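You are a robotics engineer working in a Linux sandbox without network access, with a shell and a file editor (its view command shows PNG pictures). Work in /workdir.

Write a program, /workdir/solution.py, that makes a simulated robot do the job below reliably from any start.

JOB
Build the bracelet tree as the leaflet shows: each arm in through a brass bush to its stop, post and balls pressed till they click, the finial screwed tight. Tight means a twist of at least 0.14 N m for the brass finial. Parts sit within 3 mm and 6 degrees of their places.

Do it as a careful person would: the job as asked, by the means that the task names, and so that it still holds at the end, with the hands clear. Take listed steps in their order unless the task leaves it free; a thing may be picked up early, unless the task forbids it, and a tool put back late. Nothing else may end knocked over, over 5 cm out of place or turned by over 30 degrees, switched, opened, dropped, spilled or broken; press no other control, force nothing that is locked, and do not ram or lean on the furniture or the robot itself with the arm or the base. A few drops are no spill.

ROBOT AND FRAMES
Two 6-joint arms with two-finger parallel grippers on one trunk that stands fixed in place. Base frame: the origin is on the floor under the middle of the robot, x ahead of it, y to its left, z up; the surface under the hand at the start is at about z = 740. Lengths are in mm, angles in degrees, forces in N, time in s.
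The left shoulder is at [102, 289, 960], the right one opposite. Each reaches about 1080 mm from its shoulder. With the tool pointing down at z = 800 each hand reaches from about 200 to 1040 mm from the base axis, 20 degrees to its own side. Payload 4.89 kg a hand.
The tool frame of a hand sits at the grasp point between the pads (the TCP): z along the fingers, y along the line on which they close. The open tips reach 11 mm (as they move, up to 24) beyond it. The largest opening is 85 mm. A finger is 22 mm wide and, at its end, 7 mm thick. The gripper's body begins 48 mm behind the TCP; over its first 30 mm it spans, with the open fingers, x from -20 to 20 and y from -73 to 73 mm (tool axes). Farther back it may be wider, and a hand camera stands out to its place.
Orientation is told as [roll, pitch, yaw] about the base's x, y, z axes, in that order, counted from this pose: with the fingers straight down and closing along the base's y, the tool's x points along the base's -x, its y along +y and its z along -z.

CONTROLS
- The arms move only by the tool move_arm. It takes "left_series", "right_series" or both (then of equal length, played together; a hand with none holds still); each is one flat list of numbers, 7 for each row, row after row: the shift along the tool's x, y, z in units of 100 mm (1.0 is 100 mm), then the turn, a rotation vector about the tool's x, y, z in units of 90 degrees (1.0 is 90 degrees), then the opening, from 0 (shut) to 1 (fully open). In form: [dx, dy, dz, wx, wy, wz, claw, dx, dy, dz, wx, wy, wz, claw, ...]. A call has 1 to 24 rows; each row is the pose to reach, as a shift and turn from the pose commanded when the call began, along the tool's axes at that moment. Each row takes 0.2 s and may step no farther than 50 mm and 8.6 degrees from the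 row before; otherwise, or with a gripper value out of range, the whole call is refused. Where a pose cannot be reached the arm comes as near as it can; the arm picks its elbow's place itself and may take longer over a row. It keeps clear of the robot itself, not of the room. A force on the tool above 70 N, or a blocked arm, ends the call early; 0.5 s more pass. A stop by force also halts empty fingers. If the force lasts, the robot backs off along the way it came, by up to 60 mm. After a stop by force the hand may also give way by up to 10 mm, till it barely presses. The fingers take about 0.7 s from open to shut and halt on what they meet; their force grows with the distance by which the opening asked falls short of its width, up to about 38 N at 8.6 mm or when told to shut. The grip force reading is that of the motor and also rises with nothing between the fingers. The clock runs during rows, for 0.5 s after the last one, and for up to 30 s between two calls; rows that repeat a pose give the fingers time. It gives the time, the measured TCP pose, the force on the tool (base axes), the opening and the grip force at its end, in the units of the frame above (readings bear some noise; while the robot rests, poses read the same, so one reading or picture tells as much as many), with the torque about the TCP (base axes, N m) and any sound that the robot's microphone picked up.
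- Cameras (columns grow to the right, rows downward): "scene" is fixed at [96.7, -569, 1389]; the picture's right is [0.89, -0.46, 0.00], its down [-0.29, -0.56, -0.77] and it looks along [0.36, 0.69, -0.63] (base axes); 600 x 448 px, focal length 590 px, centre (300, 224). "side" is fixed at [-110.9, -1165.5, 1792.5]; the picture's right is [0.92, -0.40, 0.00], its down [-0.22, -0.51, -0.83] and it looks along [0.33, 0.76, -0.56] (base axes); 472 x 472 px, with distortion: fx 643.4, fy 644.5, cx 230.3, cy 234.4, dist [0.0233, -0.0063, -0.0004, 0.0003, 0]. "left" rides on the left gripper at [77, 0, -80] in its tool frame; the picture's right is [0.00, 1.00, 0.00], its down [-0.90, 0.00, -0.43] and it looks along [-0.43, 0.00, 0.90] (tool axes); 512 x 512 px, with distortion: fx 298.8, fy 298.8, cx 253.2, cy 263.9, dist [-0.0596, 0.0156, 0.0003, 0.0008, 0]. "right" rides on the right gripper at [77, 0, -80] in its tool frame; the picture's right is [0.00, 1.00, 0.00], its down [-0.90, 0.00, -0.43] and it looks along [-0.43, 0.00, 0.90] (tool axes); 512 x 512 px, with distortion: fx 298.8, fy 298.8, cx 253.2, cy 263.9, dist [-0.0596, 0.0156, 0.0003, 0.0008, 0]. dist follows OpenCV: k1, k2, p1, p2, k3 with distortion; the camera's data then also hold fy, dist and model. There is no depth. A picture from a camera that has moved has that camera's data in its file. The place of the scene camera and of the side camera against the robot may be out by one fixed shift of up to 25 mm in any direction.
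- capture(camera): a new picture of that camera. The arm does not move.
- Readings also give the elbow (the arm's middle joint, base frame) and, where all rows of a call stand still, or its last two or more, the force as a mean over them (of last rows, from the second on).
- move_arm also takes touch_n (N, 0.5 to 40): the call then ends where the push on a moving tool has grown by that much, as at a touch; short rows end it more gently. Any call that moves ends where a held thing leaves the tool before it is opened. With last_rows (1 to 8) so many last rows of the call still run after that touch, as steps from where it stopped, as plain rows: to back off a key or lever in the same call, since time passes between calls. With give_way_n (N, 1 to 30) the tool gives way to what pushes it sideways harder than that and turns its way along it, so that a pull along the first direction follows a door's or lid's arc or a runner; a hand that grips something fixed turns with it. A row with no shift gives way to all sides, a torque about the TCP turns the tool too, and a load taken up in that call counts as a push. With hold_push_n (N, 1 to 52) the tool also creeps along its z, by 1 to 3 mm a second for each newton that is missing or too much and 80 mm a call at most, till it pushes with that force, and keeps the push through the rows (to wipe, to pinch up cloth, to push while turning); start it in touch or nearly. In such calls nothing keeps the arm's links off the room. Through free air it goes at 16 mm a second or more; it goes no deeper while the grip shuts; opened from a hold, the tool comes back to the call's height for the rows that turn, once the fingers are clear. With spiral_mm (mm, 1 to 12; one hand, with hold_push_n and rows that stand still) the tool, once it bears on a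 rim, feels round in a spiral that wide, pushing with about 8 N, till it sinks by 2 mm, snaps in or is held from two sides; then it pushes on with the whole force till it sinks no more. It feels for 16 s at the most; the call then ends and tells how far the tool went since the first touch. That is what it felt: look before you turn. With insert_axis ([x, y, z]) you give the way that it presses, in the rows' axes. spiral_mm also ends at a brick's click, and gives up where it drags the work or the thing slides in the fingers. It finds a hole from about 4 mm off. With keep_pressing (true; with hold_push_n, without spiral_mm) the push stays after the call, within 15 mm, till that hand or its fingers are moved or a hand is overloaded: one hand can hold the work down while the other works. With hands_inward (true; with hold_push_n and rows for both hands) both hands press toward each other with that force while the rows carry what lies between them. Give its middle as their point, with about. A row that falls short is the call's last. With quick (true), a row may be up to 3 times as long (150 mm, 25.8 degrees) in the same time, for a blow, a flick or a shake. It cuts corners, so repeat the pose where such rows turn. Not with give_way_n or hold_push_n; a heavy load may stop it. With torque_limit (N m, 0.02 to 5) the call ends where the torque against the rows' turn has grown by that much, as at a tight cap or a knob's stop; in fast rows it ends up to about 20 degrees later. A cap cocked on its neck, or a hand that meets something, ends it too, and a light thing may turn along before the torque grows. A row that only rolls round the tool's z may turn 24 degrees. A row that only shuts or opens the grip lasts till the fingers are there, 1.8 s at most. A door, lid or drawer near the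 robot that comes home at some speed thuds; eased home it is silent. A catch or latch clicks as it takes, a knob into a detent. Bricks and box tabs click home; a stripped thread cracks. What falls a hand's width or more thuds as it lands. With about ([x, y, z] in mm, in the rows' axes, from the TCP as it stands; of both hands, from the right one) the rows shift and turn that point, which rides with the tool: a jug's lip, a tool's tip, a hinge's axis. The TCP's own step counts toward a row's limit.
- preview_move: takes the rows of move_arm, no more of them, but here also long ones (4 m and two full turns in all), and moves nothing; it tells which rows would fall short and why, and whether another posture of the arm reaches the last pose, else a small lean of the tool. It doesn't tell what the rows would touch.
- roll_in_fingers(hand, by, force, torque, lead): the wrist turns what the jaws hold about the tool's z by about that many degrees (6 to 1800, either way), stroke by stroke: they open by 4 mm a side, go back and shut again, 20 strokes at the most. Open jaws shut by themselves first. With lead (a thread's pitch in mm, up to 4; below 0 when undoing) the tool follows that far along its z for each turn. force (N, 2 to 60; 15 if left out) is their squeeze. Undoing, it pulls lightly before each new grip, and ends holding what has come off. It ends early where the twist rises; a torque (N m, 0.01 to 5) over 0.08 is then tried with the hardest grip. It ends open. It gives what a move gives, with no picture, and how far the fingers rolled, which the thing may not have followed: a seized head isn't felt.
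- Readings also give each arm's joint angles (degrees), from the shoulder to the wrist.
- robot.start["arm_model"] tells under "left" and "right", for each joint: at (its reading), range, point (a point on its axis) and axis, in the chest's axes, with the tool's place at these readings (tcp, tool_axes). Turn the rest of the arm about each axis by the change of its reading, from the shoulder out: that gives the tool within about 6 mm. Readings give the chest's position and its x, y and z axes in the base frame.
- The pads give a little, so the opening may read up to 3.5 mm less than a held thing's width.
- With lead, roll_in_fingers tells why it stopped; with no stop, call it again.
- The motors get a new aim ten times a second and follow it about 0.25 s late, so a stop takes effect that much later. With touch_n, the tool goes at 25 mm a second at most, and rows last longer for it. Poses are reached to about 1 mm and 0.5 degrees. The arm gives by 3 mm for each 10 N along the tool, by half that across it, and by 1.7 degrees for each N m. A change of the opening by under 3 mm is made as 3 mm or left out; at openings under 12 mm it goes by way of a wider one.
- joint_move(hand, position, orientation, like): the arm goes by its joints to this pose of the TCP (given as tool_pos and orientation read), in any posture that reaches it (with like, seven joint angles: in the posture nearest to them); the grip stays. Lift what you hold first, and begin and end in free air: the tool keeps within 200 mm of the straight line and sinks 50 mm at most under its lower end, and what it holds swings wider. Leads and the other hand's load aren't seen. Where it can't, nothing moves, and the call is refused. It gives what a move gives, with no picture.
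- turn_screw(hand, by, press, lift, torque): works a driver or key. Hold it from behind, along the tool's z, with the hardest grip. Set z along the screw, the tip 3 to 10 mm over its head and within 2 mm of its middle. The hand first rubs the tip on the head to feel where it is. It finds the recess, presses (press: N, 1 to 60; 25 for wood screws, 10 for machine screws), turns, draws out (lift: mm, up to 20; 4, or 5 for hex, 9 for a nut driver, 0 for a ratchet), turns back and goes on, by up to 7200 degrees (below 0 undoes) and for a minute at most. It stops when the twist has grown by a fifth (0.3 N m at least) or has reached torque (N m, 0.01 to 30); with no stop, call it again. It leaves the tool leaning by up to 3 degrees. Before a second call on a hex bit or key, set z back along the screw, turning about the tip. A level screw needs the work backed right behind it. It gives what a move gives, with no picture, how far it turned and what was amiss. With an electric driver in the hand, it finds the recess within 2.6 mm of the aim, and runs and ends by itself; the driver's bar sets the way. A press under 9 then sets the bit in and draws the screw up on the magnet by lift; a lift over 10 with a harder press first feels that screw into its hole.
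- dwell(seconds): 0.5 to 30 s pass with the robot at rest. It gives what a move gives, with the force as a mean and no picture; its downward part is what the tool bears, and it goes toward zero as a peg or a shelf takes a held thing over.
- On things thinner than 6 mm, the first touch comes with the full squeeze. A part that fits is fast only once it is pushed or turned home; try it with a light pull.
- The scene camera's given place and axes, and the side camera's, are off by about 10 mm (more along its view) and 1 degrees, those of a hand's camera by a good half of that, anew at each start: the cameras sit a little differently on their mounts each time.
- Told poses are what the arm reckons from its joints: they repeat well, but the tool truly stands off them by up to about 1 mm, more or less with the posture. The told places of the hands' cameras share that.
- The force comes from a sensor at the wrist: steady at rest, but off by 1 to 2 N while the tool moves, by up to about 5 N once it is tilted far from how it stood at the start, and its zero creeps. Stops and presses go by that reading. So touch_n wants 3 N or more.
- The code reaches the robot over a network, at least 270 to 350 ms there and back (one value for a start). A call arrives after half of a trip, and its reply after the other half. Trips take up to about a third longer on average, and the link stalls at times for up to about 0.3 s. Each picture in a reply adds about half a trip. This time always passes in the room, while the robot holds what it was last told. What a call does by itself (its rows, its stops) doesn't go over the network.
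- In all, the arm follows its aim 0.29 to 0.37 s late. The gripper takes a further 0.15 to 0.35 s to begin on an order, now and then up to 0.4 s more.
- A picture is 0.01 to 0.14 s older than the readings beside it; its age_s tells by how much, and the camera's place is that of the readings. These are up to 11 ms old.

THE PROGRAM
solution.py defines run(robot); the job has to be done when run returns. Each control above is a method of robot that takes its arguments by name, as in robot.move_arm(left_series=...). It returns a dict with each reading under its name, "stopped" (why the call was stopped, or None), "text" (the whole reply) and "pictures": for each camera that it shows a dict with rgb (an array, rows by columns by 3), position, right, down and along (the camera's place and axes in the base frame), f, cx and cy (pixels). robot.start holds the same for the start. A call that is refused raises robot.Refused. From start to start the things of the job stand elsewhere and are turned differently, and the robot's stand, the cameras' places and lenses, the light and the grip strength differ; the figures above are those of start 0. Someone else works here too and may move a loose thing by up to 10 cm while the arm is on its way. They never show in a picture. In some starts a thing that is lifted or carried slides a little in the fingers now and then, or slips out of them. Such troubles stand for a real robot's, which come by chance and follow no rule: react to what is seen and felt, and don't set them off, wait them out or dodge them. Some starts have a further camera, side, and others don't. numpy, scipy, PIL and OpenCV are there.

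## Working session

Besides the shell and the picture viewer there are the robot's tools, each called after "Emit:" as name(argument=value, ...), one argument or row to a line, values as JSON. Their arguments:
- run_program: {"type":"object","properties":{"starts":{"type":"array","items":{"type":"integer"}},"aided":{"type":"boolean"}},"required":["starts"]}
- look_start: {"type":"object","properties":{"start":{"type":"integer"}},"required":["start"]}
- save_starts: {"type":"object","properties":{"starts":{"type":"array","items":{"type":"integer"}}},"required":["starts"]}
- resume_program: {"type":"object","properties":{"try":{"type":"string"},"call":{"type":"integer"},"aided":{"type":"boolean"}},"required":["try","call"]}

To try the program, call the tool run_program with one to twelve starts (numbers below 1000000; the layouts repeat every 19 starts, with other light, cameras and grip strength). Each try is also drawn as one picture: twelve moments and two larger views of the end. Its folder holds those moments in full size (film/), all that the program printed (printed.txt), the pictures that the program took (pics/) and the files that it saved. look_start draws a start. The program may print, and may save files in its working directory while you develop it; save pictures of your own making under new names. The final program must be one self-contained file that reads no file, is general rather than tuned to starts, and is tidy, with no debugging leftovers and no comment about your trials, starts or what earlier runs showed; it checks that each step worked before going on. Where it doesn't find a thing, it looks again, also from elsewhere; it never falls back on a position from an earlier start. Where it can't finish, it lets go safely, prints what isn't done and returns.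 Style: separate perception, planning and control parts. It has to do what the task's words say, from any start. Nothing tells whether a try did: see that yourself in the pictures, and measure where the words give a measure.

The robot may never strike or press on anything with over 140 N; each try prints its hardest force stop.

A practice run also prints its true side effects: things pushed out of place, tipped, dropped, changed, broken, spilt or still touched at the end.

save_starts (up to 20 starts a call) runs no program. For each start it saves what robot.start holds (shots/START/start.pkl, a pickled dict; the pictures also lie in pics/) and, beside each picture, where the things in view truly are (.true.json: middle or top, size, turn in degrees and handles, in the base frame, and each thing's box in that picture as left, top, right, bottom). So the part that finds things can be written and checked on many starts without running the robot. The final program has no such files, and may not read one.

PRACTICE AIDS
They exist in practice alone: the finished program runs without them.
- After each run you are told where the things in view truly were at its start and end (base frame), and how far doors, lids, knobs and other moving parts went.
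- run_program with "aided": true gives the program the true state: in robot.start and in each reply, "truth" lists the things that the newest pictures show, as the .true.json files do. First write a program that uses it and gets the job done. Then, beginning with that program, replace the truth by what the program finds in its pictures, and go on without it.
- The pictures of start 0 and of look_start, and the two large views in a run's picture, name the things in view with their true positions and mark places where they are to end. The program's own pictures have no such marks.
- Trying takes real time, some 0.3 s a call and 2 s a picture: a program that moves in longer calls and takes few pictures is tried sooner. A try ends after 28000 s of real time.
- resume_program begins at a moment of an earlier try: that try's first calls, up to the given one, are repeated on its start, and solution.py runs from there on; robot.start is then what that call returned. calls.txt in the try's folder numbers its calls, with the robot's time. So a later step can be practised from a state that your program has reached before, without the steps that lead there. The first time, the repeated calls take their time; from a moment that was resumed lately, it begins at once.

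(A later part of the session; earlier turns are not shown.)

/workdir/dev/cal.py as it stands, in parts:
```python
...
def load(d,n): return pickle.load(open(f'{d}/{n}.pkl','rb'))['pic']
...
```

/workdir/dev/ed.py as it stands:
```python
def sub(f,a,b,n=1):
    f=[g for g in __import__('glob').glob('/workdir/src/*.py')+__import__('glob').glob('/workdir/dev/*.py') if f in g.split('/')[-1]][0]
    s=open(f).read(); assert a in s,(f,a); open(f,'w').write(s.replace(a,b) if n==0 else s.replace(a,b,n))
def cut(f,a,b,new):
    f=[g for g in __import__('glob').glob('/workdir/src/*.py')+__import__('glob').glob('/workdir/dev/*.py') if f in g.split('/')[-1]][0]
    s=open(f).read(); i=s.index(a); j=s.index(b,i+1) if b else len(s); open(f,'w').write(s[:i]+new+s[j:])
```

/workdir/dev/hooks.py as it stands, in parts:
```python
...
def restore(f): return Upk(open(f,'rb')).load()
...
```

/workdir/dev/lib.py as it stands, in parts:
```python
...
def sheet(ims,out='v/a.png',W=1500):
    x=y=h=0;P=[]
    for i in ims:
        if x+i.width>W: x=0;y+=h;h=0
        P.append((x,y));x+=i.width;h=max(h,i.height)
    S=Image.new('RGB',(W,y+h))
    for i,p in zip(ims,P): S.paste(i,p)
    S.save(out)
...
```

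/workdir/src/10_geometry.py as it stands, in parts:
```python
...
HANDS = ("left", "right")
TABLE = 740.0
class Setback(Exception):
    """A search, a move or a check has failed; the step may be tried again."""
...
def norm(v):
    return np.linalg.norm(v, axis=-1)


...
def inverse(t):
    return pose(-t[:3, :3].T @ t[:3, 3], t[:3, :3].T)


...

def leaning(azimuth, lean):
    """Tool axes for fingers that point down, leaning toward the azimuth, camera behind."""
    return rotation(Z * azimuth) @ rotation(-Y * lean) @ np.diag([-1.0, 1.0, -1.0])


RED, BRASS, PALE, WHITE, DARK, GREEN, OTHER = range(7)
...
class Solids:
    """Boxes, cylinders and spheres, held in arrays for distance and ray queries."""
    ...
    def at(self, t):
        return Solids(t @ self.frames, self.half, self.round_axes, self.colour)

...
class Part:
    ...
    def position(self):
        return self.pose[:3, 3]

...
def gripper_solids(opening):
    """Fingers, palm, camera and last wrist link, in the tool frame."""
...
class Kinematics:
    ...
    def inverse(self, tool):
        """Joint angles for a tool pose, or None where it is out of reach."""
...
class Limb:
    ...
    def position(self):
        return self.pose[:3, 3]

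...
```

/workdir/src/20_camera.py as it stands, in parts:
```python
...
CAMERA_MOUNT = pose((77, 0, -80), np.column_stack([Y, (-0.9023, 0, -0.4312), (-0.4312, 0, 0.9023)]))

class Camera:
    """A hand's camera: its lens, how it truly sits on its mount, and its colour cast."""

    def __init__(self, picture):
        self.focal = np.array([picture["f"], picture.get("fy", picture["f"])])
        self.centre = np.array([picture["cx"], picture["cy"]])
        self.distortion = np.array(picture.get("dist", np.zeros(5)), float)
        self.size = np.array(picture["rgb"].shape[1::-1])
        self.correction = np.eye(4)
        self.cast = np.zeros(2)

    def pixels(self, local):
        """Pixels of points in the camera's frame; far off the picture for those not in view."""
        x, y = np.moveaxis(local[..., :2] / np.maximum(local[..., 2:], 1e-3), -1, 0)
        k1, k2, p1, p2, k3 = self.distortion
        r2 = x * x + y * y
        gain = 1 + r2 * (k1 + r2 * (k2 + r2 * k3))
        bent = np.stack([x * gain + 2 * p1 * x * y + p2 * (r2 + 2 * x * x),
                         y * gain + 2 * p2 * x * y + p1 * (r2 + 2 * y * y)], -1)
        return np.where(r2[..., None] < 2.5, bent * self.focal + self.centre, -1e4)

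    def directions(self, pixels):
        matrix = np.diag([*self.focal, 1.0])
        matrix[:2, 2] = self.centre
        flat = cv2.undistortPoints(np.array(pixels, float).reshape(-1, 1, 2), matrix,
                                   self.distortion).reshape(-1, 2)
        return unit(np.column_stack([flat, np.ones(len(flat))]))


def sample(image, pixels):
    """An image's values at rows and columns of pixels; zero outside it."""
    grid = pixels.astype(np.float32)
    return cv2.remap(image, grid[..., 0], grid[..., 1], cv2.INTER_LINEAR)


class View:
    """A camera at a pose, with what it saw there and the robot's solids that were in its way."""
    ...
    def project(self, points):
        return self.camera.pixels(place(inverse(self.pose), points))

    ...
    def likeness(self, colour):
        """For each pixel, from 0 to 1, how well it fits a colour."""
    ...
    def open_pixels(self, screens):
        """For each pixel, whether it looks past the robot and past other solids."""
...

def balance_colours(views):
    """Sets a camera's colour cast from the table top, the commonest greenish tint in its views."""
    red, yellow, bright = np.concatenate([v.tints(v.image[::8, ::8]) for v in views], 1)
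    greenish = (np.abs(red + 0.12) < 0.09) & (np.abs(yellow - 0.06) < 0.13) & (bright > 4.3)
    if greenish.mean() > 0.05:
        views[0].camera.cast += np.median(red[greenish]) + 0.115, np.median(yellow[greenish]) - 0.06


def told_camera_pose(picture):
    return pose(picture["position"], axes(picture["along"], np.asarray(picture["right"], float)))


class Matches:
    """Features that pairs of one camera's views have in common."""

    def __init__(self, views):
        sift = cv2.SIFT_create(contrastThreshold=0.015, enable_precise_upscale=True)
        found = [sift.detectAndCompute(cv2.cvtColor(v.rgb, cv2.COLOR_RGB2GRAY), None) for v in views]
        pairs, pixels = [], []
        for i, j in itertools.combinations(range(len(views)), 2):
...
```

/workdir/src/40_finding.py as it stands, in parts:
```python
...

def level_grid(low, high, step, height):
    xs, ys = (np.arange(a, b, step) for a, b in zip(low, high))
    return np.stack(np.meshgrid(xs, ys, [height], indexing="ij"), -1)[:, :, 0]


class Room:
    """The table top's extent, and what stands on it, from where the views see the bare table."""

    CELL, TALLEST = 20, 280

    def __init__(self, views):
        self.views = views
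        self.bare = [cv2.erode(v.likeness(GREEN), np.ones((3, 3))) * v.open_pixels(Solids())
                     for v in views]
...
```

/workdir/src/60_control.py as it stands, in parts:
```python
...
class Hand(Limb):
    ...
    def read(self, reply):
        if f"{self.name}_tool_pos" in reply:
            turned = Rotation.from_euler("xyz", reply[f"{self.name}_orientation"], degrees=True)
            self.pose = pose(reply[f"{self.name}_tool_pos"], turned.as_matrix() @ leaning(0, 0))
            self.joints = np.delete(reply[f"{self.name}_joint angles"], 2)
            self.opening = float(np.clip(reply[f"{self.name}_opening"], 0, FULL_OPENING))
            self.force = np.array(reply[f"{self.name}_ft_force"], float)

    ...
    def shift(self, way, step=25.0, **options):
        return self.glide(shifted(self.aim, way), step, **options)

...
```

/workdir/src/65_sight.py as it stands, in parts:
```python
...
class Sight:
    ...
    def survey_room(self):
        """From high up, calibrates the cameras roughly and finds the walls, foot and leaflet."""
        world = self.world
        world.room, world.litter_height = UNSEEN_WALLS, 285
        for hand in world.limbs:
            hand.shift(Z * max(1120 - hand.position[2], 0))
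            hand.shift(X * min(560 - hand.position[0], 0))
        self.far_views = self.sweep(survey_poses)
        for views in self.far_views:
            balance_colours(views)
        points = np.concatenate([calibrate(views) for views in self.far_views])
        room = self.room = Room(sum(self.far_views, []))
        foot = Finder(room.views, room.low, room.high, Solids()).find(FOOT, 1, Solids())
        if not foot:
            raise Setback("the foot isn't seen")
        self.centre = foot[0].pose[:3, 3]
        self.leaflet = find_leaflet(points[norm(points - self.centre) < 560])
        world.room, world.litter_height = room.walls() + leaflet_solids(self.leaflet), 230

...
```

```bash
cd /workdir && cat src/70_job.py
```

```text
# ----------------------------------------------------------------------------------------------
# Handling: taking, lining up and leaving parts
# ----------------------------------------------------------------------------------------------


class Handling:
    """What the hands do with any part."""

    def __init__(self, robot):
        self.link = Link(robot)
        self.hands = self.link.hands
        self.world = World(self.hands)
        self.motion = Motion(self.world)
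        self.sight = Sight(self.world, self.motion)

    def taker(self, shape):
        """The hand that holds such a part, else the one that can take most of the loose ones."""
        for hand in self.hands:
            if hand.load and hand.load.shape is shape:
                return hand
        parts = self.sight.loose(shape)
        return max(self.hands, key=lambda hand: (
            sum(bool(grasp_options(self.world, [hand], part)) for part in parts),
            -sum(norm(part.position - hand.kinematics.base) for part in parts)))

    def take(self, shape, hands, seats=(), rise=0.0, target=None):
        """Has a part of that shape in one of the hands, which it returns."""
        for hand in hands:
            if hand.load and hand.load.shape is shape:
                return hand
        for _ in range(5):
            part, hand, planned = choose_grasp(self.world, hands, self.sight.loose(shape), seats,
                                               rise, target)
            if self.pick(hand, part, planned):
                return hand
        raise Setback(f"the {shape.name} isn't where it is looked for")

    def pick(self, hand, part, planned):
        """Looks at a part from above its planned grasp and lifts it. False if it has moved."""
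        self.motion.approach(hand, shifted(planned, Z * HOVER), OPENING[part.shape])
        part.astray = not self.sight.glance(hand, part)
        grasp = min(grasps(part), key=lambda tool: separation(tool, planned)[1])
        if part.astray or separation(grasp, planned)[0] > 12:
            return False
        hand.way_out = [shifted(grasp, Z * HOVER)]
        part.astray = True
        hand.glide(shifted(grasp, Z * 45))
        if not hand.glide(grasp, 5, touch_n=7) and hand.position[2] > grasp[2, 3] + 3:
            hand.bar(grasp)
            raise Setback(f"the fingers met something above the {part.shape.name}")
        hand.settle(grasp)
        hand.hold(part)
        part.astray = False
        hand.shift(Z * 16, 5)
        hand.glide(hand.way_out.pop(), 15)
        return True

    def put_down(self, hand, bed):
        """Lays the held part down at a pose."""
        part = hand.load
        tool = bed @ inverse(part.offset)
        self.motion.approach(hand, shifted(tool, Z * HOVER))
        hand.way_out = [shifted(tool, Z * HOVER)]
        hand.glide(shifted(tool, Z * 25))
        hand.glide(shifted(tool, Z), 3, touch_n=4)
        hand.ease_off()
        hand.let_go()
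        part.astray = True
        hand.withdraw()

    def best_seat(self, hand, target, seats, rise, liking=lambda seat: 0):
        planner = self.world.close_planner(hand, OPENING[hand.load.shape], [hand.load, target])
        eases = [seat_ease(planner, hand.load.offset, target.pose @ seat, rise) for seat in seats]
        if max(eases) < 2:
            raise Setback(f"the {hand.load.shape.name}'s place is out of reach")
        return max(zip(eases, seats), key=lambda pair: min(pair[0], 25) + liking(pair[1]))[1]

    def line_up(self, hand, target, seat, away, target_pivot, pivot):
        """Holds the part in line with a seat, given in the target's frame, and that far from it.
        Returns the tool pose that seats it."""
        goal = shifted(target.pose @ seat, away) @ inverse(hand.load.offset)
        for _ in range(3):
            self.motion.approach(hand, goal)
            self.sight.relate(hand, target, target_pivot, pivot)
            goal = shifted(seating(hand.load, target.pose @ seat), away)
            distance, angle = separation(hand.pose, goal)
            if distance < 7 and angle < 3.5:
                hand.way_out = [goal]
                return shifted(goal, -away)
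        raise Setback(f"the {hand.load.shape.name} doesn't come in line")

    def leave(self, hand, carrier, seat):
        """Lets go of a seated part and draws the hand back."""
        part = hand.load
        hand.ease_off()
        hand.way_out = [backed(hand.aim, 70)]
        hand.let_go(carrier)
        part.pose = nearest_seat(seat, part)
        hand.withdraw()

    def come_free(self):
        """Frees both hands from whatever a failed try left them at."""
        for hand in sorted(self.hands, key=lambda hand: not hand.load):
            if hand.way_out and not hand.load and hand.claw == 0 and hand.opening > 3:
                hand.ease_off()
                hand.set_opening(min(hand.opening + 16, FULL_OPENING))
            hand.withdraw()

    def put_back(self):
        for hand in self.hands:
            if hand.load:
                self.put_down(hand, hand.load.bed)

    def give_up(self):
        """Lays down what is held and takes the hands clear, as far as that can be done."""
        for action in (self.come_free, self.put_back, self.come_free):
            with contextlib.suppress(Setback):
                action()
        for hand in self.hands:
            with contextlib.suppress(Setback):
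                if hand.load:
                    hand.way_out = [hand.aim]
                    hand.shift(Z * (TABLE - hand.position[2]), 5, touch_n=4)
                    hand.let_go()
                self.motion.park(hand)


# ----------------------------------------------------------------------------------------------
# The job
# ----------------------------------------------------------------------------------------------

TRIES = 7
TIGHT = 0.2
QUARTERS = [upright(ORIGIN, angle) for angle in (0, 90, 180, 270)]


class Assembly(Handling):
    """The steps of the leaflet. Each can be begun again after a setback."""

    def __init__(self, robot):
        super().__init__(robot)
        self.foot = self.post = self.finial = None
        self.arms, self.balls, self.clicked = {}, {}, set()

    def steps(self):
        """Pairs of what a step achieves and the call that does it, in the leaflet's order."""
        arms = [(f"arm {index + 1} in its bush", functools.partial(self.fit_arm, index))
                for index in range(5)]
        balls = [(f"ball on arm {index + 1}", functools.partial(self.fit_ball, index))
                 for index in (3, 4, 0, 1, 2)]
        return [("room surveyed", self.sight.survey_room), ("parts found", self.find_parts),
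                ("post pressed into the foot", self.fit_post),
                ("collar on the post", self.fit_collar), *arms, *balls,
                ("arms checked at their stops", self.check_arms),
                ("finial screwed tight", self.fit_finial), ("last look", self.finish)]

    def attempt(self, step):
        for failures in range(TRIES):
            try:
                self.come_free()
                if self.post and self.post.astray and self.foot.carrier:
                    self.sight.find_tree(self.tree)
                if failures in (3, 5):
                    self.put_back()
                return step()
            except Setback as setback:
                print(f"setback: {setback}")
        raise Setback("too many setbacks")

    @property
    def tree(self):
        """The post, then all that is joined to it."""
        def stands_on_post(part):
            return isinstance(part, Part) and (part is self.post or stands_on_post(part.carrier))

        return [self.post] + [part for part in self.world.parts if stands_on_post(part.carrier)]

    def seat(self, index):
        return self.post.pose @ hole_seat(HOLES[index])

    def knob_hand(self, index):
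        """The hand on whose side an arm's knob is."""
        return min(self.hands, key=lambda hand: hand.kinematics.side * self.seat(index)[1, 2])

    def find_parts(self):
        self.sight.survey_parts()
        self.foot, self.post, self.finial = (self.world.loose(s)[0] for s in (FOOT, POST, FINIAL))

    def fit_post(self):
        if self.foot.carrier is None:
            self.set_post()
        if self.post not in self.clicked:
            self.press_post()

    def set_post(self):
        foot, post, rise = self.sight.loose(FOOT)[0], self.post, TENON_LENGTH + 24
        hand = self.take(POST, self.hands, [foot.pose @ seat for seat in QUARTERS], rise)
        side = self.taker(ARM).kinematics.side
        seat = self.best_seat(hand, foot, QUARTERS, rise,
                              lambda seat: 6 * side * (foot.pose @ seat)[1, 0])
        home = self.line_up(hand, foot, seat, Z * rise, ORIGIN, -Z * TENON_LENGTH / 2)
        hand.settle(shifted(home, Z * (TENON_LENGTH + 4)))
        clicks = self.link.clicks
        hand.feed(-Z, 12, 2, 5)
        if hand.position[2] - home[2, 3] > TENON_LENGTH - 4:
            raise Setback("the tenon met the rim of the socket")
        hand.feed(-Z, 20, 2, 6)
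        if self.link.clicks == clicks:
            hand.feed(-Z, 26, 2, 45)
        if self.link.clicks > clicks:
            self.clicked.add(post)
        elif hand.position[2] - home[2, 3] > 5:
            raise Setback("the tenon sticks in the socket")
        hand.ease_off()
        hand.way_out = [backed(hand.aim, 70)]
        hand.let_go()
        post.pose = nearest_seat(foot.pose, post)
        foot.attach(post)
        hand.withdraw()

    def reach_top(self, hand, side, lean, opening):
        """Takes the hand over the post's top. Returns the tool pose that grips it."""
        above = shifted(at_top(self.post.pose, side, lean), Z * HOVER)
        self.motion.approach(hand, above, 52)
        self.sight.locate(self.post, Z * POST_HEIGHT, [hand.look()])
        hand.set_opening(opening)
        grasp = at_top(self.post.pose, side, lean)
        hand.way_out = [shifted(grasp, Z * HOVER)]
        hand.glide(shifted(grasp, Z * 45))
        return grasp

    def press_post(self):
        """Presses on the post's top with the finger tips, one on each side of the stud."""
        hand, side, lean = choose_top_grasp(self.world, self.tree, 0)
        hand.settle(shifted(self.reach_top(hand, side, lean, 14), Z * (tip_reach(14) + 4)))
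        clicks = self.link.clicks
        hand.feed(-Z, 50, 2, 70)
        if self.link.clicks == clicks:
            raise Setback("the post didn't click")
        self.clicked.add(self.post)
        hand.withdraw()

    def fit_collar(self):
        post, top = self.post, POST_HEIGHT
        if any(part.shape is COLLAR for part in self.tree):
            return
        rise = top + STUD_LENGTH + 16
        hand = self.take(COLLAR, self.hands, [post.pose @ seat for seat in QUARTERS], rise, post)
        home = self.line_up(hand, post, self.best_seat(hand, post, QUARTERS, rise), Z * rise,
                            Z * top, ORIGIN)
        hand.settle(shifted(home, Z * (top + 4)))
        if hand.feed(-Z, 14, 2, 4) > 4:
            raise Setback("the collar met the top of the post")
        if hand.slide(shifted(home, Z * 4), 5):
            hand.feed(-Z, 8, 1.5, 2.5)
        if hand.position[2] - home[2, 3] > 4:
            raise Setback("the collar sticks on the post")
        self.leave(hand, post, post.pose)

    def face(self, index, knob_hand, with_ball=False):
        """Turns the tree on the table, where that is needed, for work at one of its faces."""
        holes = [hole for hole in HOLES if hole[0] is HOLES[index][0]]
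        turn = choose_bearing(self.world, self.tree, holes, knob_hand, with_ball)
        parts = math.ceil(abs(turn) / 130) if abs(turn) > 4 else 0
        for _ in range(parts):
            self.turn_tree(turn / parts)

    def turn_tree(self, turn):
        post = self.post
        hand, side, lean = choose_top_grasp(self.world, self.tree, turn)
        grasp = self.reach_top(hand, side, lean, 52)
        if not hand.glide(grasp, 5, touch_n=6):
            raise Setback("the fingers met something at the top of the post")
        hand.settle(grasp)
        hand.clamp(POST_SIDE)
        start, hold = post.pose, inverse(hand.pose) @ post.pose
        held = inverse(start) @ hand.aim
        angles = np.linspace(0, turn, 2 + int(abs(turn) / 2.5))
        try:
            hand.follow([start @ upright(ORIGIN, angle) @ held for angle in [*angles, turn]])
        finally:
            post.pose = stood_up(hand.pose @ hold, Z * POST_HEIGHT)
            hand.way_out = [shifted(hand.pose, Z * HOVER)]
        hand.ease_off()
        hand.set_opening(52)
        hand.withdraw()

    def fit_arm(self, index):
        if index not in self.arms:
            self.insert_arm(index)
        self.push_home(index)

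    def insert_arm(self, index):
        post, (normal, height), hand = self.post, HOLES[index], self.taker(ARM)
        if not hand.load:
            self.face(index, hand)
        arm, way = self.take(ARM, [hand]).load, self.seat(index)[:3, 2]
        roll = leaning(azimuth_of(way), 0) @ arm.offset[:3, 0]
        seat = inverse(post.pose) @ pose(place(post.pose, Z * height), axes(way, roll))
        outside = PIN_TIP + POST_SIDE / 2
        home = self.line_up(hand, post, seat, -way * (outside + 18),
                            Z * height + normal * POST_SIDE / 2, Z * SHOULDER)
        way = self.seat(index)[:3, 2]
        hand.way_out = [shifted(home, -way * (outside + 25))]
        hand.settle(shifted(home, -way * (outside + 3)))
        if hand.feed(way, 20, 2.5, 3) > 3:
            raise Setback("the arm met the rim of its bush")
        if not hand.slide(shifted(home, -way * (outside - ARM_DEPTH)), 3):
            raise Setback("the arm sticks in its bush")
        self.arms[index] = arm
        hand.way_out = [shifted(hand.aim, 38 * Z - 8 * way), shifted(hand.aim, 45 * Z - 50 * way)]
        hand.let_go(post)

    def push_home(self, index):
        """Pushes an arm by its knob till its ring meets the bush."""
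        hand, arm, seat = self.knob_hand(index), self.arms[index], self.seat(index)
        way = seat[:3, 2]
        out = max((seat[:3, 3] - arm.position) @ way, 0)
        home = pushing(place(seat, KNOB * Z) - 3 * Z, way)
        self.motion.approach(hand, shifted(home, -way * (out + 22)), 0)
        hand.way_out = [shifted(home, -way * 35)]
        if hand.glide(shifted(home, -way * 4), 3, touch_n=4):
            hand.feed(way, 9, 1.1, 1.8)
        short = (home[:3, 3] - hand.position) @ way
        if short > 4:
            arm.pose = shifted(seat, -way * short)
            raise Setback("an arm doesn't go to its stop")
        arm.pose = seat
        hand.withdraw()

    def fit_ball(self, index):
        if index not in self.balls:
            self.set_ball(index)
        if self.balls[index] not in self.clicked:
            self.squeeze_ball(index)

    def set_ball(self, index):
        """One hand holds the arm by its knob, and the other presses a ball on its pin."""
        arm, presser = self.arms[index], self.taker(BALL)
        holder = self.world.other(presser)
        if not presser.load:
            self.face(index, holder, with_ball=True)
        ball = self.take(BALL, [presser]).load
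        if separation(arm.pose, self.seat(index))[0] > 3:
            self.push_home(index)
        self.hold_knob(holder, index)
        self.sight.find_pin(presser, arm)
        home = seating(ball, ball_seat(arm.pose))
        way = -arm.pose[:3, 2]
        presser.way_out = [shifted(home, -way * 45)]
        presser.settle(shifted(home, -way * 13))
        presser.feed(way, 9, 1.5, 2.5)
        if (home[:3, 3] - presser.position) @ way > 6:
            raise Setback("the ball met the pin off its hole")
        if press_together(holder, presser, way, 30):
            self.clicked.add(ball)
        elif (home[:3, 3] - presser.position) @ way > 4:
            raise Setback("the ball sticks on the pin")
        self.balls[index] = ball
        presser.let_go(arm)
        ball.pose = ball_seat(arm.pose)
        presser.withdraw()
        holder.feed(-way, 12, 1, 2.5)
        holder.ease_off()
        arm.pose = self.seat(index)
        holder.set_opening(44)
        holder.withdraw()

    def hold_knob(self, hand, index):
        """Grips an arm by its drooping knob and holds it level, just short of its stop."""
        self.motion.approach(hand, backed(clamping(drooping(self.seat(index))), 60), 44, alone=False)
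        self.sight.locate(self.post, Z * HOLES[index][1], [hand.look()])
        seat = self.seat(index)
        grasp, level = clamping(drooping(seat)), seat @ pose(-Z)
        hand.way_out = [backed(grasp, 60)]
        if not hand.glide(grasp, 5, touch_n=6):
            raise Setback("the fingers met something at the knob")
        unloaded = hand.rest()
        hand.clamp(2 * KNOB_RADIUS)
        hand.settle(clamping(level))
        hand.give_way(unloaded)
        self.arms[index].pose = level

    def squeeze_ball(self, index):
        """Presses a ball that sits on its pin home with the tips of the shut fingers, which can
        push harder than a grip holds."""
        ball, holder = self.balls[index], self.knob_hand(index)
        presser, way = self.world.other(holder), self.seat(index)[:3, 2]
        self.motion.approach(presser, shifted(pressing(self.seat(index)), way * 50), 44, alone=False)
        if not self.sight.sees(presser, ball, [3, 3, 6, 0, 0, 0]):
            del self.balls[index]
            ball.fall()
            raise Setback("the ball fell off its pin")
        seat = self.seat(index) @ pose(-2 * Z)
        knob_end = poking(place(seat, (KNOB - KNOB_RADIUS) * Z), way)
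        ball_end = poking(place(seat, (PIN_TIP + BALL_RADIUS) * Z), -way)
        for hand, end, out in ((holder, knob_end, -way), (presser, ball_end, way)):
            self.motion.approach(hand, shifted(end, out * 30), 0, alone=False)
            hand.way_out = [shifted(end, out * 40)]
            hand.settle(shifted(end, out * 12))
        holder.feed(way, 12, 2, 3)
        presser.feed(-way, 16, 1.5, 2.5)
        if not press_together(holder, presser, -way, 55):
            raise Setback("the ball didn't click")
        self.clicked.add(ball)
        presser.withdraw()
        holder.feed(way, 8, 1, 2.5)
        holder.withdraw()

    def check_arms(self):
        """Measures the arms against the post, and pushes home those that are short of their stop."""
        for indices in ((0, 1, 2), (3, 4)):
            hand = self.knob_hand(indices[0])
            gaps = self.sight.arm_gaps(hand, self.post, [self.arms[index] for index in indices],
                                       [self.balls[index] for index in indices])
            short = {index: gap for index, gap in zip(indices, gaps) if gap > 1.6}
            for index, gap in short.items():
                self.arms[index].pose = self.seat(index) @ pose(-Z * gap)
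            for index in short:
                self.face(index, hand)
                self.push_home(index)
            if short:
                raise Setback("arms had slid back from their stops")

    def fit_finial(self):
        post, finial = self.post, self.finial
        hand = self.loosen_finial() if finial.carrier is post else self.set_finial()
        tight = hand.screw(TIGHT, THREAD_LEAD)
        finial.pose = post.pose @ pose(Z * POST_HEIGHT)
        hand.way_out = [shifted(hand.pose, Z * 60)]
        gap = self.sight.finial_gap(hand, post, finial)
        if gap is None:
            finial.fall()
            raise Setback("the finial fell off the stud")
        if gap > 2 or not tight:
            raise Setback("the finial isn't screwed down")

    def set_finial(self):
        """Sets the finial on the stud. Returns the hand, which still grips it."""
        post, finial, top, rise = self.post, self.finial, Z * POST_HEIGHT, STUD_LENGTH + 16
        seats = [upright(top, angle) for angle in range(0, 360, 20)]
        hand = self.take(FINIAL, self.hands, [post.pose @ seat for seat in seats], rise, post)

        def roll(seat):
            joints = hand.kinematics.inverse(post.pose @ seat @ inverse(finial.offset))
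            return 180 if joints is None else abs(joints[5])

        seat = self.best_seat(hand, post, seats, rise, lambda seat: -roll(seat) / 10)
        home = self.line_up(hand, post, seat, Z * rise, top, ORIGIN)
        hand.settle(shifted(home, Z * (STUD_LENGTH + 2)))
        if hand.feed(-Z, 8, 1, 3) < 3:
            raise Setback("the finial didn't meet the stud")
        hand.load = None
        finial.attach(post)
        return hand

    def loosen_finial(self):
        """Undoes a finial that isn't down by a turn. Returns the hand, which still grips it."""
        hand, side, lean = choose_top_grasp(self.world, self.tree, 0, leans=(0,))
        grasp = self.reach_top(hand, side, lean, OPENING[FINIAL])
        grasp[2, 3] = self.finial.position[2] + FINIAL_GRIP
        hand.settle(grasp)
        hand.roll(by=-360, lead=-THREAD_LEAD)
        hand.clamp(FINIAL.width)
        hand.feed(-Z, 6, 1, 3)
        return hand

    def finish(self):
        self.check_arms()
        for hand in self.hands:
            self.motion.park(hand)


def run(robot):
    assembly = Assembly(robot)
    steps = assembly.steps()
    try:
        while steps:
            assembly.attempt(steps[0][1])
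            steps.pop(0)
    except Setback:
        assembly.give_up()
        print("not done:", "; ".join(name for name, _ in steps))
    else:
        print("the bracelet tree is built")
```

```bash
cd /workdir && cat dev/hooks.py dev/lib.py dev/ed.py; ls runs | tail -30; ls
```

```text
import pickle, time, sys, os, traceback
from PIL import Image, ImageDraw
np.set_printoptions(precision=2,suppress=True,linewidth=200)
G=globals(); ST=dict(n=0,t=0,truth=[],fit=0)
LOG=open('log.txt','w')
_p=print
def log(*a): _p(f"[{ST['n']} {ST['t']:.0f}s]",*a,file=LOG,flush=True)
class Pk(pickle.Pickler):
    def persistent_id(s,o):
        if isinstance(o,Shape): return ('g',o.name.upper())
        if isinstance(o,type) and G.get(o.__name__) is o and o.__module__==Solids.__module__: return ('g',o.__name__)
        if o is ST.get('robot'): return ('robot',)
class Upk(pickle.Unpickler):
    def persistent_load(s,p): return ST.get('robot') if p[0]=='robot' else G[p[1]]
def save(o,f):
    with open(f,'wb') as h: Pk(h).dump(o)
def restore(f): return Upk(open(f,'rb')).load()
_call=Link.call
def call(self,control,**a):
    r=_call(self,control,**a); ST['n']+=1; ST['t']=r.get('time',ST['t'])
    if control=='capture':
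        T=r.get('truth') or []
        ST['truth']=T['things'] if isinstance(T,dict) else T
    elif control=='preview_move':
        if 'short' in r['text']: log('PREVIEW',r['text'])
    else:
        who=[h for h in self.hands if h.name+'_series' in a or a.get('hand')==h.name]
        log('   ',control if control!='move_arm' else 'mv',{k:(len(v)//7 if 'series' in k else v) for k,v in a.items()},*[f"{h.position} F{h.force} o{h.opening:.1f} q{h.joints.round()}" for h in who],(r.get('stopped') or '').replace('; the commanded pose is now the measured one',''),r.get('heard') or '',r['text'][-300:] if control=='roll_in_fingers' and 0 else '')
    return r
Link.call=call
BBOX={'foot':(0,0,-15),'post':(0,0,123),'collar':(0,0,8),'arm':(0,0,-5.8),'ball':(0,0,-1),'finial':(0,0,17)}
def terr(shape,at):
    if shape.name not in BBOX: return ''
    c=place(at,BBOX[shape.name]); T=[t for t in ST['truth'] if t['name'].split()[-1]==shape.name or t['name'].split()[0]==shape.name]
    if not T: return ''
    t=min(T,key=lambda t:norm(c-t['centre'])); return f"err {c-t['centre']} yaw {t.get('yaw')} tilt {t.get('tilt')}"
def overlay(view,s,p,others,size=420):
    e=Edges(s,p,view,others); px=e.pixels
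    lo,hi=(np.maximum(px.min(0)-25,0).astype(int),np.minimum(px.max(0)+25,view.camera.size).astype(int)) if len(px) else (np.array([0,0]),view.camera.size)
    k=min(6,size/max(hi-lo))
    im=Image.fromarray(view.rgb[lo[1]:hi[1],lo[0]:hi[0]]).resize(tuple(((hi-lo)*k).astype(int)),Image.BICUBIC); d=ImageDraw.Draw(im)
    if len(px):
        o,w=_pick(*e.search(view,2),np.zeros(len(px)),1.2)
        for q,ww in zip((px+.5-lo)*k,w): d.ellipse([q[0]-1,q[1]-1,q[0]+1,q[1]+1],fill=(0,255,255) if ww>.3 else (255,0,255))
    return im.rotate(180)
_measure=measure
def measure(subjects,views,slack=0.01):
    F=_measure(subjects,views,slack); ST['fit']+=1
    name=f"fit_{ST['n']:04d}_{ST['fit']:03d}_{'_'.join(s.shape.name for s in subjects)}"
    for s,f in zip(subjects,F):
        d=inverse(s.pose@s.hinge)@f.pose@s.hinge
        log('FIT',name[4:12],s.shape.name,f"s{f.support:.2f} n{f.count} moved {(f.pose@s.hinge)[:3,3]-(s.pose@s.hinge)[:3,3]} turn {rotation_vector(d[:3,:3])}",terr(s.shape,f.pose))
    save((subjects,views,F,slack),name+'.pkl')
    return F
_attempt=Assembly.attempt
def run(robot):
    ST['robot']=robot; t0=time.time(); done=0
    if os.path.exists('/workdir/resume.txt'):
        assembly,done,n=restore(open('/workdir/resume.txt').read().strip()); ST['n']=n
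        for h in assembly.hands: h.read(robot.start)
    else: assembly=Assembly(robot)
    stop=int(open('/workdir/stop.txt').read()) if os.path.exists('/workdir/stop.txt') else 99
    def pr(*a): log(*a); _p(f"[{ST['n']}]",*a)
    G['print']=pr
    steps=assembly.steps()
    try:
        for k in range(done,min(len(steps),stop)):
            log('STEP',k,steps[k][0]); save((assembly,k,ST['n']),f"ck_{k:02d}_{ST['n']}.pkl")
            assembly.attempt(steps[k][1])
        save((assembly,k+1,ST['n']),f"ck_{k+1:02d}_{ST['n']}.pkl")
    except Setback as e:
        pr('FAILED at',k,steps[k][0]); save((assembly,k,ST['n']),f"fail_{k:02d}_{ST['n']}.pkl"); assembly.give_up()
    except Exception:
        pr(traceback.format_exc()); save((assembly,k,ST['n']),f"fail_{k:02d}_{ST['n']}.pkl")
    _p('calls',ST['n'],'sim',ST['t'],'real',round(time.time()-t0),'cpu',round(time.process_time()))
import glob,os,sys
os.chdir('/workdir/v')
for _f in sorted(glob.glob('/workdir/src/*.py'))+['/workdir/dev/hooks.py']: exec(compile(open(_f).read(),_f,'exec'))
os.chdir("/workdir"); measure=_measure
def sheet(ims,out='v/a.png',W=1500):
    x=y=h=0;P=[]
    for i in ims:
        if x+i.width>W: x=0;y+=h;h=0
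        P.append((x,y));x+=i.width;h=max(h,i.height)
    S=Image.new('RGB',(W,y+h))
    for i,p in zip(ims,P): S.paste(i,p)
    S.save(out)
def bias(shape,at,views,others=Solids()):
    B={}
    for v in views:
        e=Edges(shape,at,v,others)
        if not len(e.points): continue
        o,w=_pick(*e.search(v,4),np.zeros(len(e.points)),2.0)
        for i,oo,ww,g in zip(e.index,o,w,norm(e.gradient)):
            B.setdefault(int(i),[]).append(oo/g if ww>.3 else np.nan)
    return {i:(len(b),round(float(np.mean(np.isfinite(b))),2),round(float(np.nanmedian(b)),2),round(float(np.nanstd(b)),2)) for i,b in sorted(B.items()) if np.isfinite(b).any()}
def sub(f,a,b,n=1):
    f=[g for g in __import__('glob').glob('/workdir/src/*.py')+__import__('glob').glob('/workdir/dev/*.py') if f in g.split('/')[-1]][0]
    s=open(f).read(); assert a in s,(f,a); open(f,'w').write(s.replace(a,b) if n==0 else s.replace(a,b,n))
def cut(f,a,b,new):
    f=[g for g in __import__('glob').glob('/workdir/src/*.py')+__import__('glob').glob('/workdir/dev/*.py') if f in g.split('/')[-1]][0]
    s=open(f).read(); i=s.index(a); j=s.index(b,i+1) if b else len(s); open(f,'w').write(s[:i]+new+s[j:])
013_start4
014_start0
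014_start12
014_start15
014_start4
015_start0
016_start0
016_start15
017_start0
018_start0
018_start12
018_start15
018_start4
019_start0
019_start15
019_start7
019_start9
020_start15
021_start1
021_start10
021_start11
021_start12
021_start13
021_start14
021_start2
021_start3
021_start4
021_start5
021_start6
021_start8
__pycache__
build.sh
dev
mont.py
pics
pm.py
runs
shots
solution.py
src
start0
stop.txt
truth.py
v
```

```bash
cd /workdir && cat > /tmp/e.py <<'EOF'
exec(open('/workdir/dev/ed.py').read())
cut('20_','def balance_colours','def told_camera_pose','''def balance_colours(views):
    """Sets a camera's colour cast from the table top: the commonest tint before the robot."""
    grid = level_grid((280, -450), (760, 500), 10, TABLE)
    tints = []
    for view in views:
        pixels = view.project(grid)
        clear = sample(view.open_pixels(Solids()), pixels) > 0.99
        tints.append(np.column_stack(view.tints(sample(view.image, pixels)[clear])[:2]))
    tints = np.concatenate(tints)
    if len(tints) < 200:
        raise Setback("the table isn't seen")
    common = np.median(tints, 0)
    for width in (0.15, 0.08, 0.05):
        gaps = norm(tints - common)
        common = np.median(tints[gaps <= max(width, gaps.min())], 0)
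    views[0].camera.cast += common - TABLE_TINT


''')
sub('20_','''

class Camera:''','''TABLE_TINT = np.array([-0.115, 0.06])


class Camera:''')
s=open('/workdir/src/40_finding.py').read()
i=s.index('def level_grid'); j=s.index('class Room'); f=s[i:j]
open('/workdir/src/40_finding.py','w').write(s[:i]+s[j:])
sub('10_','def leaning(',f+'def leaning(')
sub('65_','''            hand.shift(X * min(560 - hand.position[0], 0))
''','''            hand.shift(np.clip(hand.position, (0, -400, 0), (560, 400, 2000)) - hand.position)
''')
EOF
python3 /tmp/e.py; sed -n 1,12p src/20_camera.py; cat > /tmp/t.py <<'EOF'
exec(open('/workdir/dev/lib.py').read())
for r in sorted(glob.glob('runs/021_*')+glob.glob('runs/019_*')):
    f=sorted(glob.glob(r+'/ck_0[12]*'))
    if not f: print(r,'none'); continue
    try: a,k,n=restore(f[-1])
    except Exception as e: print(r,e); continue
    out=[]
    for views in a.sight.far_views:
        old=views[0].camera.cast.copy(); views[0].camera.cast[:]=0; balance_colours(views)
        out+= [old, views[0].camera.cast, np.round(np.median([np.median(v.image) for v in views]))]
    print(r[5:],*out)
EOF
python3 /tmp/t.py
```

```text
# ----------------------------------------------------------------------------------------------
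# Perception: cameras and their calibration
# ----------------------------------------------------------------------------------------------

CAMERA_MOUNT = pose((77, 0, -80), np.column_stack([Y, (-0.9023, 0, -0.4312), (-0.4312, 0, 0.9023)]))
TABLE_TINT = np.array([-0.115, 0.06])


class Camera:
    """A hand's camera: its lens, how it truly sits on its mount, and its colour cast."""

019_start0 [-0.02 -0.01] [-0.02 -0.01] 131.0 [-0.    0.01] [-0.01  0.01] 128.0
019_start15 [ 0.01 -0.  ] [0.01 0.  ] 124.0 [ 0. -0.] [-0. -0.] 113.0
019_start7 [ 0.03 -0.02] [ 0.03 -0.02] 136.0 [ 0.02 -0.04] [ 0.02 -0.03] 142.0
019_start9 [0.05 0.  ] [0.05 0.01] 123.0 [ 0.04 -0.01] [ 0.04 -0.01] 109.0
runs/021_start1 none
021_start10 [0. 0.] [0.1  0.04] 150.0 [0.07 0.03] [0.07 0.03] 159.0
021_start11 [ 0.02 -0.02] [ 0.02 -0.02] 135.0 [ 0.01 -0.  ] [0.01 0.  ] 124.0
021_start12 [ 0.02 -0.05] [ 0.02 -0.05] 149.0 [0.02 0.01] [0.02 0.01] 125.0
021_start13 [0.07 0.01] [0.07 0.01] 130.0 [0.04 0.  ] [0.04 0.01] 117.0
021_start14 [ 0.03 -0.  ] [ 0.03 -0.  ] 125.0 [0.01 0.02] [0.01 0.02] 112.0
021_start2 [ 0.01 -0.02] [ 0.01 -0.02] 148.0 [ 0.01 -0.01] [ 0.01 -0.01] 158.0
021_start3 [ 0.03 -0.  ] [0.04 0.  ] 141.0 [-0.01 -0.04] [-0.01 -0.04] 151.0
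021_start4 [0.01 0.01] [0.01 0.01] 135.0 [-0.    0.01] [-0.    0.01] 124.0
021_start5 [0.04 0.02] [0.04 0.02] 127.0 [-0.03 -0.06] [-0.24 -0.11] 108.0
021_start6 [0.04 0.02] [0.04 0.02] 155.0 [0.04 0.02] [0.04 0.02] 124.0
021_start8 [-0.05 -0.04] [-0.06 -0.03] 102.0 [-0.03 -0.01] [-0.04 -0.  ] 105.0
```

Emit:
save_starts(
  starts=[1000,1001,1002,1003,1004,1005,1006,1007,1008,1009,1010,1011,1012,1013,1014,1015,1016,1017,1018,1019],
)

```text
shots/1000: start.pkl, pics/000_scene.true.json, pics/000_right.true.json, pics/000_left.true.json, pics/000_side.true.json
shots/1001: start.pkl, pics/000_scene.true.json, pics/000_right.true.json, pics/000_left.true.json, pics/000_side.true.json
shots/1002: start.pkl, pics/000_scene.true.json, pics/000_right.true.json, pics/000_left.true.json, pics/000_side.true.json
shots/1003: start.pkl, pics/000_scene.true.json, pics/000_right.true.json, pics/000_left.true.json, pics/000_side.true.json
shots/1004: start.pkl, pics/000_scene.true.json, pics/000_right.true.json, pics/000_left.true.json, pics/000_side.true.json
shots/1005: start.pkl, pics/000_scene.true.json, pics/000_right.true.json, pics/000_left.true.json, pics/000_side.true.json
shots/1006: start.pkl, pics/000_scene.true.json, pics/000_right.true.json, pics/000_left.true.json, pics/000_side.true.json
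shots/1007: start.pkl, pics/000_scene.true.json, pics/000_right.true.json, pics/000_left.true.json, pics/000_side.true.json
shots/1008: start.pkl, pics/000_scene.true.json, pics/000_right.true.json, pics/000_left.true.json, pics/000_side.true.json
shots/1009: start.pkl, pics/000_scene.true.json, pics/000_right.true.json, pics/000_left.true.json, pics/000_side.true.json
shots/1010: start.pkl, pics/000_scene.true.json, pics/000_right.true.json, pics/000_left.true.json, pics/000_side.true.json
shots/1011: start.pkl, pics/000_scene.true.json, pics/000_right.true.json, pics/000_left.true.json, pics/000_side.true.json
shots/1012: start.pkl, pics/000_scene.true.json, pics/000_right.true.json, pics/000_left.true.json, pics/000_side.true.json
shots/1013: start.pkl, pics/000_scene.true.json, pics/000_right.true.json, pics/000_left.true.json, pics/000_side.true.json
shots/1014: start.pkl, pics/000_scene.true.json, pics/000_right.true.json, pics/000_left.true.json, pics/000_side.true.json
shots/1015: start.pkl, pics/000_scene.true.json, pics/000_right.true.json, pics/000_left.true.json, pics/000_side.true.json
shots/1016: start.pkl, pics/000_scene.true.json, pics/000_right.true.json, pics/000_left.true.json, pics/000_side.true.json
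shots/1017: start.pkl, pics/000_scene.true.json, pics/000_right.true.json, pics/000_left.true.json, pics/000_side.true.json
shots/1018: start.pkl, pics/000_scene.true.json, pics/000_right.true.json, pics/000_left.true.json, pics/000_side.true.json
shots/1019: start.pkl, pics/000_scene.true.json, pics/000_right.true.json, pics/000_left.true.json, pics/000_side.true.json
```

Emit:
save_starts(
  starts=[1020,1021,1022,1023,1024,1025,1026,1027,1028,1029,1030,1031,1032,1033,1034,1035,1036,1037,1038,1039],
)

```text
shots/1020: start.pkl, pics/000_scene.true.json, pics/000_right.true.json, pics/000_left.true.json, pics/000_side.true.json
shots/1021: start.pkl, pics/000_scene.true.json, pics/000_right.true.json, pics/000_left.true.json, pics/000_side.true.json
shots/1022: start.pkl, pics/000_scene.true.json, pics/000_right.true.json, pics/000_left.true.json, pics/000_side.true.json
shots/1023: start.pkl, pics/000_scene.true.json, pics/000_right.true.json, pics/000_left.true.json, pics/000_side.true.json
shots/1024: start.pkl, pics/000_scene.true.json, pics/000_right.true.json, pics/000_left.true.json, pics/000_side.true.json
shots/1025: start.pkl, pics/000_scene.true.json, pics/000_right.true.json, pics/000_left.true.json, pics/000_side.true.json
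shots/1026: start.pkl, pics/000_scene.true.json, pics/000_right.true.json, pics/000_left.true.json, pics/000_side.true.json
shots/1027: start.pkl, pics/000_scene.true.json, pics/000_right.true.json, pics/000_left.true.json, pics/000_side.true.json
shots/1028: start.pkl, pics/000_scene.true.json, pics/000_right.true.json, pics/000_left.true.json, pics/000_side.true.json
shots/1029: start.pkl, pics/000_scene.true.json, pics/000_right.true.json, pics/000_left.true.json, pics/000_side.true.json
shots/1030: start.pkl, pics/000_scene.true.json, pics/000_right.true.json, pics/000_left.true.json, pics/000_side.true.json
shots/1031: start.pkl, pics/000_scene.true.json, pics/000_right.true.json, pics/000_left.true.json, pics/000_side.true.json
shots/1032: start.pkl, pics/000_scene.true.json, pics/000_right.true.json, pics/000_left.true.json, pics/000_side.true.json
shots/1033: start.pkl, pics/000_scene.true.json, pics/000_right.true.json, pics/000_left.true.json, pics/000_side.true.json
shots/1034: start.pkl, pics/000_scene.true.json, pics/000_right.true.json, pics/000_left.true.json, pics/000_side.true.json
shots/1035: start.pkl, pics/000_scene.true.json, pics/000_right.true.json, pics/000_left.true.json, pics/000_side.true.json
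shots/1036: start.pkl, pics/000_scene.true.json, pics/000_right.true.json, pics/000_left.true.json, pics/000_side.true.json
shots/1037: start.pkl, pics/000_scene.true.json, pics/000_right.true.json, pics/000_left.true.json, pics/000_side.true.json
shots/1038: start.pkl, pics/000_scene.true.json, pics/000_right.true.json, pics/000_left.true.json, pics/000_side.true.json
shots/1039: start.pkl, pics/000_scene.true.json, pics/000_right.true.json, pics/000_left.true.json, pics/000_side.true.json
```

```bash
cd /workdir && grep -n "TABLE_TINT" src/*.py && cat > /tmp/t.py <<'EOF'
exec(open('/workdir/dev/lib.py').read())
rows=[]
for s in list(range(19))+list(range(1000,1040)):
    st=pickle.load(open(f'shots/{s}/start.pkl','rb'))
    for h in HANDS:
        p=st['pictures'][h]; c=Camera(p); v=View(c,told_camera_pose(p),gripper_solids(85).at(told_camera_pose(p)@inverse(CAMERA_MOUNT)),p['rgb'])
        try: balance_colours([v])
        except Setback: continue
        g=cv2.cvtColor(p['rgb'],cv2.COLOR_RGB2GRAY).astype(np.float32)
        m=v.likeness(GREEN)>0.9
        noise=np.median(np.abs(g-cv2.GaussianBlur(g,(0,0),2))[m])*1.48 if m.any() else -1
        sharp=np.percentile(np.abs(cv2.Sobel(g,-1,1,0))/8,99.8)
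        rows.append((s,h,c.cast.copy(),np.median(g[m]) if m.any() else -1,noise,sharp,p['f'],p['rgb']))
A=np.array([[*r[2],r[3],r[4],r[5],r[6]] for r in rows])
print(len(A)); print(np.percentile(A,(0,2,10,50,90,98,100),axis=0))
idx=[*np.argsort(A[:,0])[[0,1,-1]],*np.argsort(A[:,1])[[0,-1]],*np.argsort(A[:,2])[[0,1,-1,-2]],*np.argsort(A[:,3])[[-1]],*np.argsort(A[:,4])[[0,1]]]
ims=[]
for i in idx:
    im=Image.fromarray(rows[i][7]).resize((370,370)).rotate(180); ImageDraw.Draw(im).text((4,4),f"{rows[i][0]} {rows[i][1]} {A[i,:5]}",fill=(255,255,0)); ims.append(im)
sheet(ims)
EOF
python3 /tmp/t.py
```

```text
src/20_camera.py:7:TABLE_TINT = np.array([-0.115, 0.06])
src/20_camera.py:105:    views[0].camera.cast += common - TABLE_TINT
118
[[ -0.24  -0.11  77.     0.74  28.25 298.8 ]
 [ -0.07  -0.06  97.68   0.8   32.08 298.8 ]
 [ -0.03  -0.04 106.     0.86  37.12 298.8 ]
 [  0.01  -0.   126.5    1.31  52.23 298.8 ]
 [  0.05   0.04 152.     2.1   67.76 298.8 ]
 [  0.09   0.06 173.28   2.37  73.66 298.8 ]
 [  0.11   0.08 180.     2.47  77.62 298.8 ]]
```

View /workdir/v/a.png

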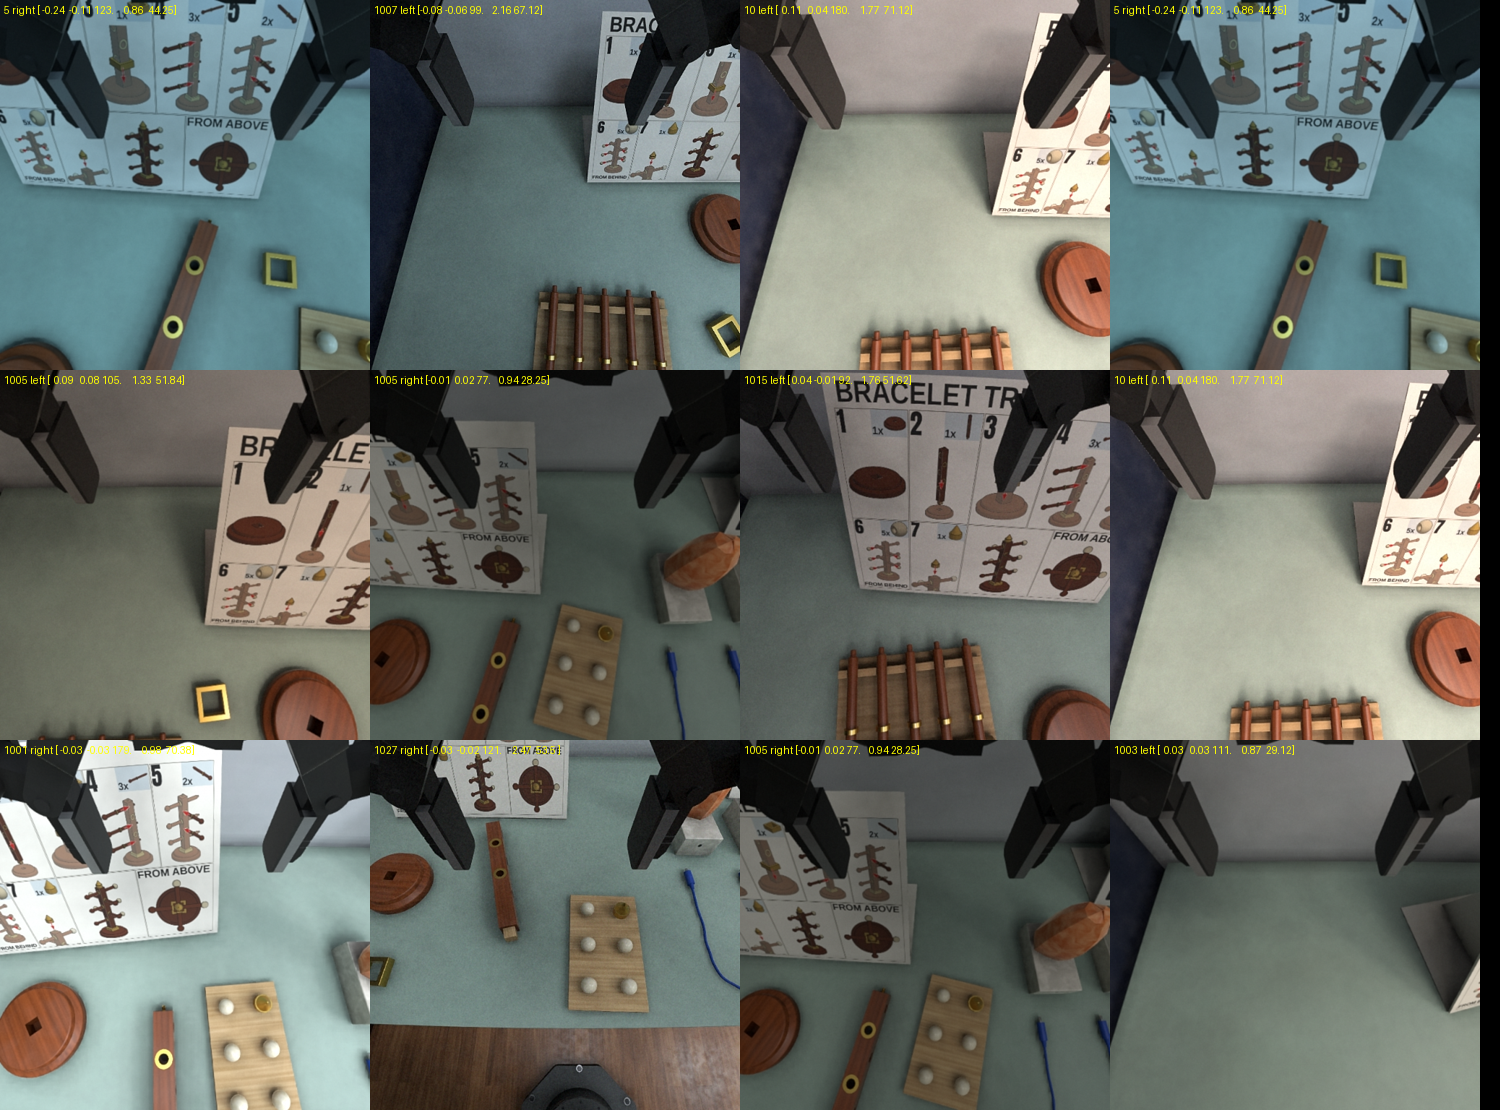

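```bash
cd /workdir && cat > /tmp/t.py <<'EOF'
exec(open('/workdir/dev/lib.py').read())
grid = level_grid((280, -450), (760, 500), 10, TABLE)
for r in ['runs/021_start5','runs/021_start10','runs/021_start8']:
    f=sorted(glob.glob(r+'/ck_0[12]*')); a,k,n=restore(f[-1])
    for views in a.sight.far_views:
        views[0].camera.cast[:]=0; balance_colours(views); out=[]
        for v in views:
            px=v.project(grid); m=(sample(v.open_pixels(Solids()),px)>.99)&(sample(cv2.blur(v.likeness(GREEN),(5,5)),px)>.7)
            out.append(np.median(sample(v.image,px)[m],0).round().astype(int) if m.sum()>20 else None)
        print(r[5:],*out)
EOF
python3 /tmp/t.py
```

```text
021_start5 [144 156 143] [147 160 147] [143 155 143] [173 186 172] [143 155 143] [139 150 139] [132 143 132]
021_start5 [ 80 118 124] [ 88 129 137] [ 89 131 138] [ 86 127 133] [ 89 131 138] [ 81 119 126] [ 91 132 139]
021_start10 [172 174 157] [200 203 182] [172 174 156] [201 203 182] [216 219 197] [181 183 165] [179 181 162]
021_start10 [164 172 157] [153 161 147] [169 177 161] [164 171 155] [163 171 155] [155 162 147] [161 169 153]
021_start8 [116 141 137] [130 156 151] [121 146 142] [134 160 156] [115 138 133] [110 132 128] [125 150 146]
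021_start8 [ 95 112 106] [100 118 111] [ 98 116 109] [105 124 117] [102 121 114] [103 122 114] [ 94 111 104]
```

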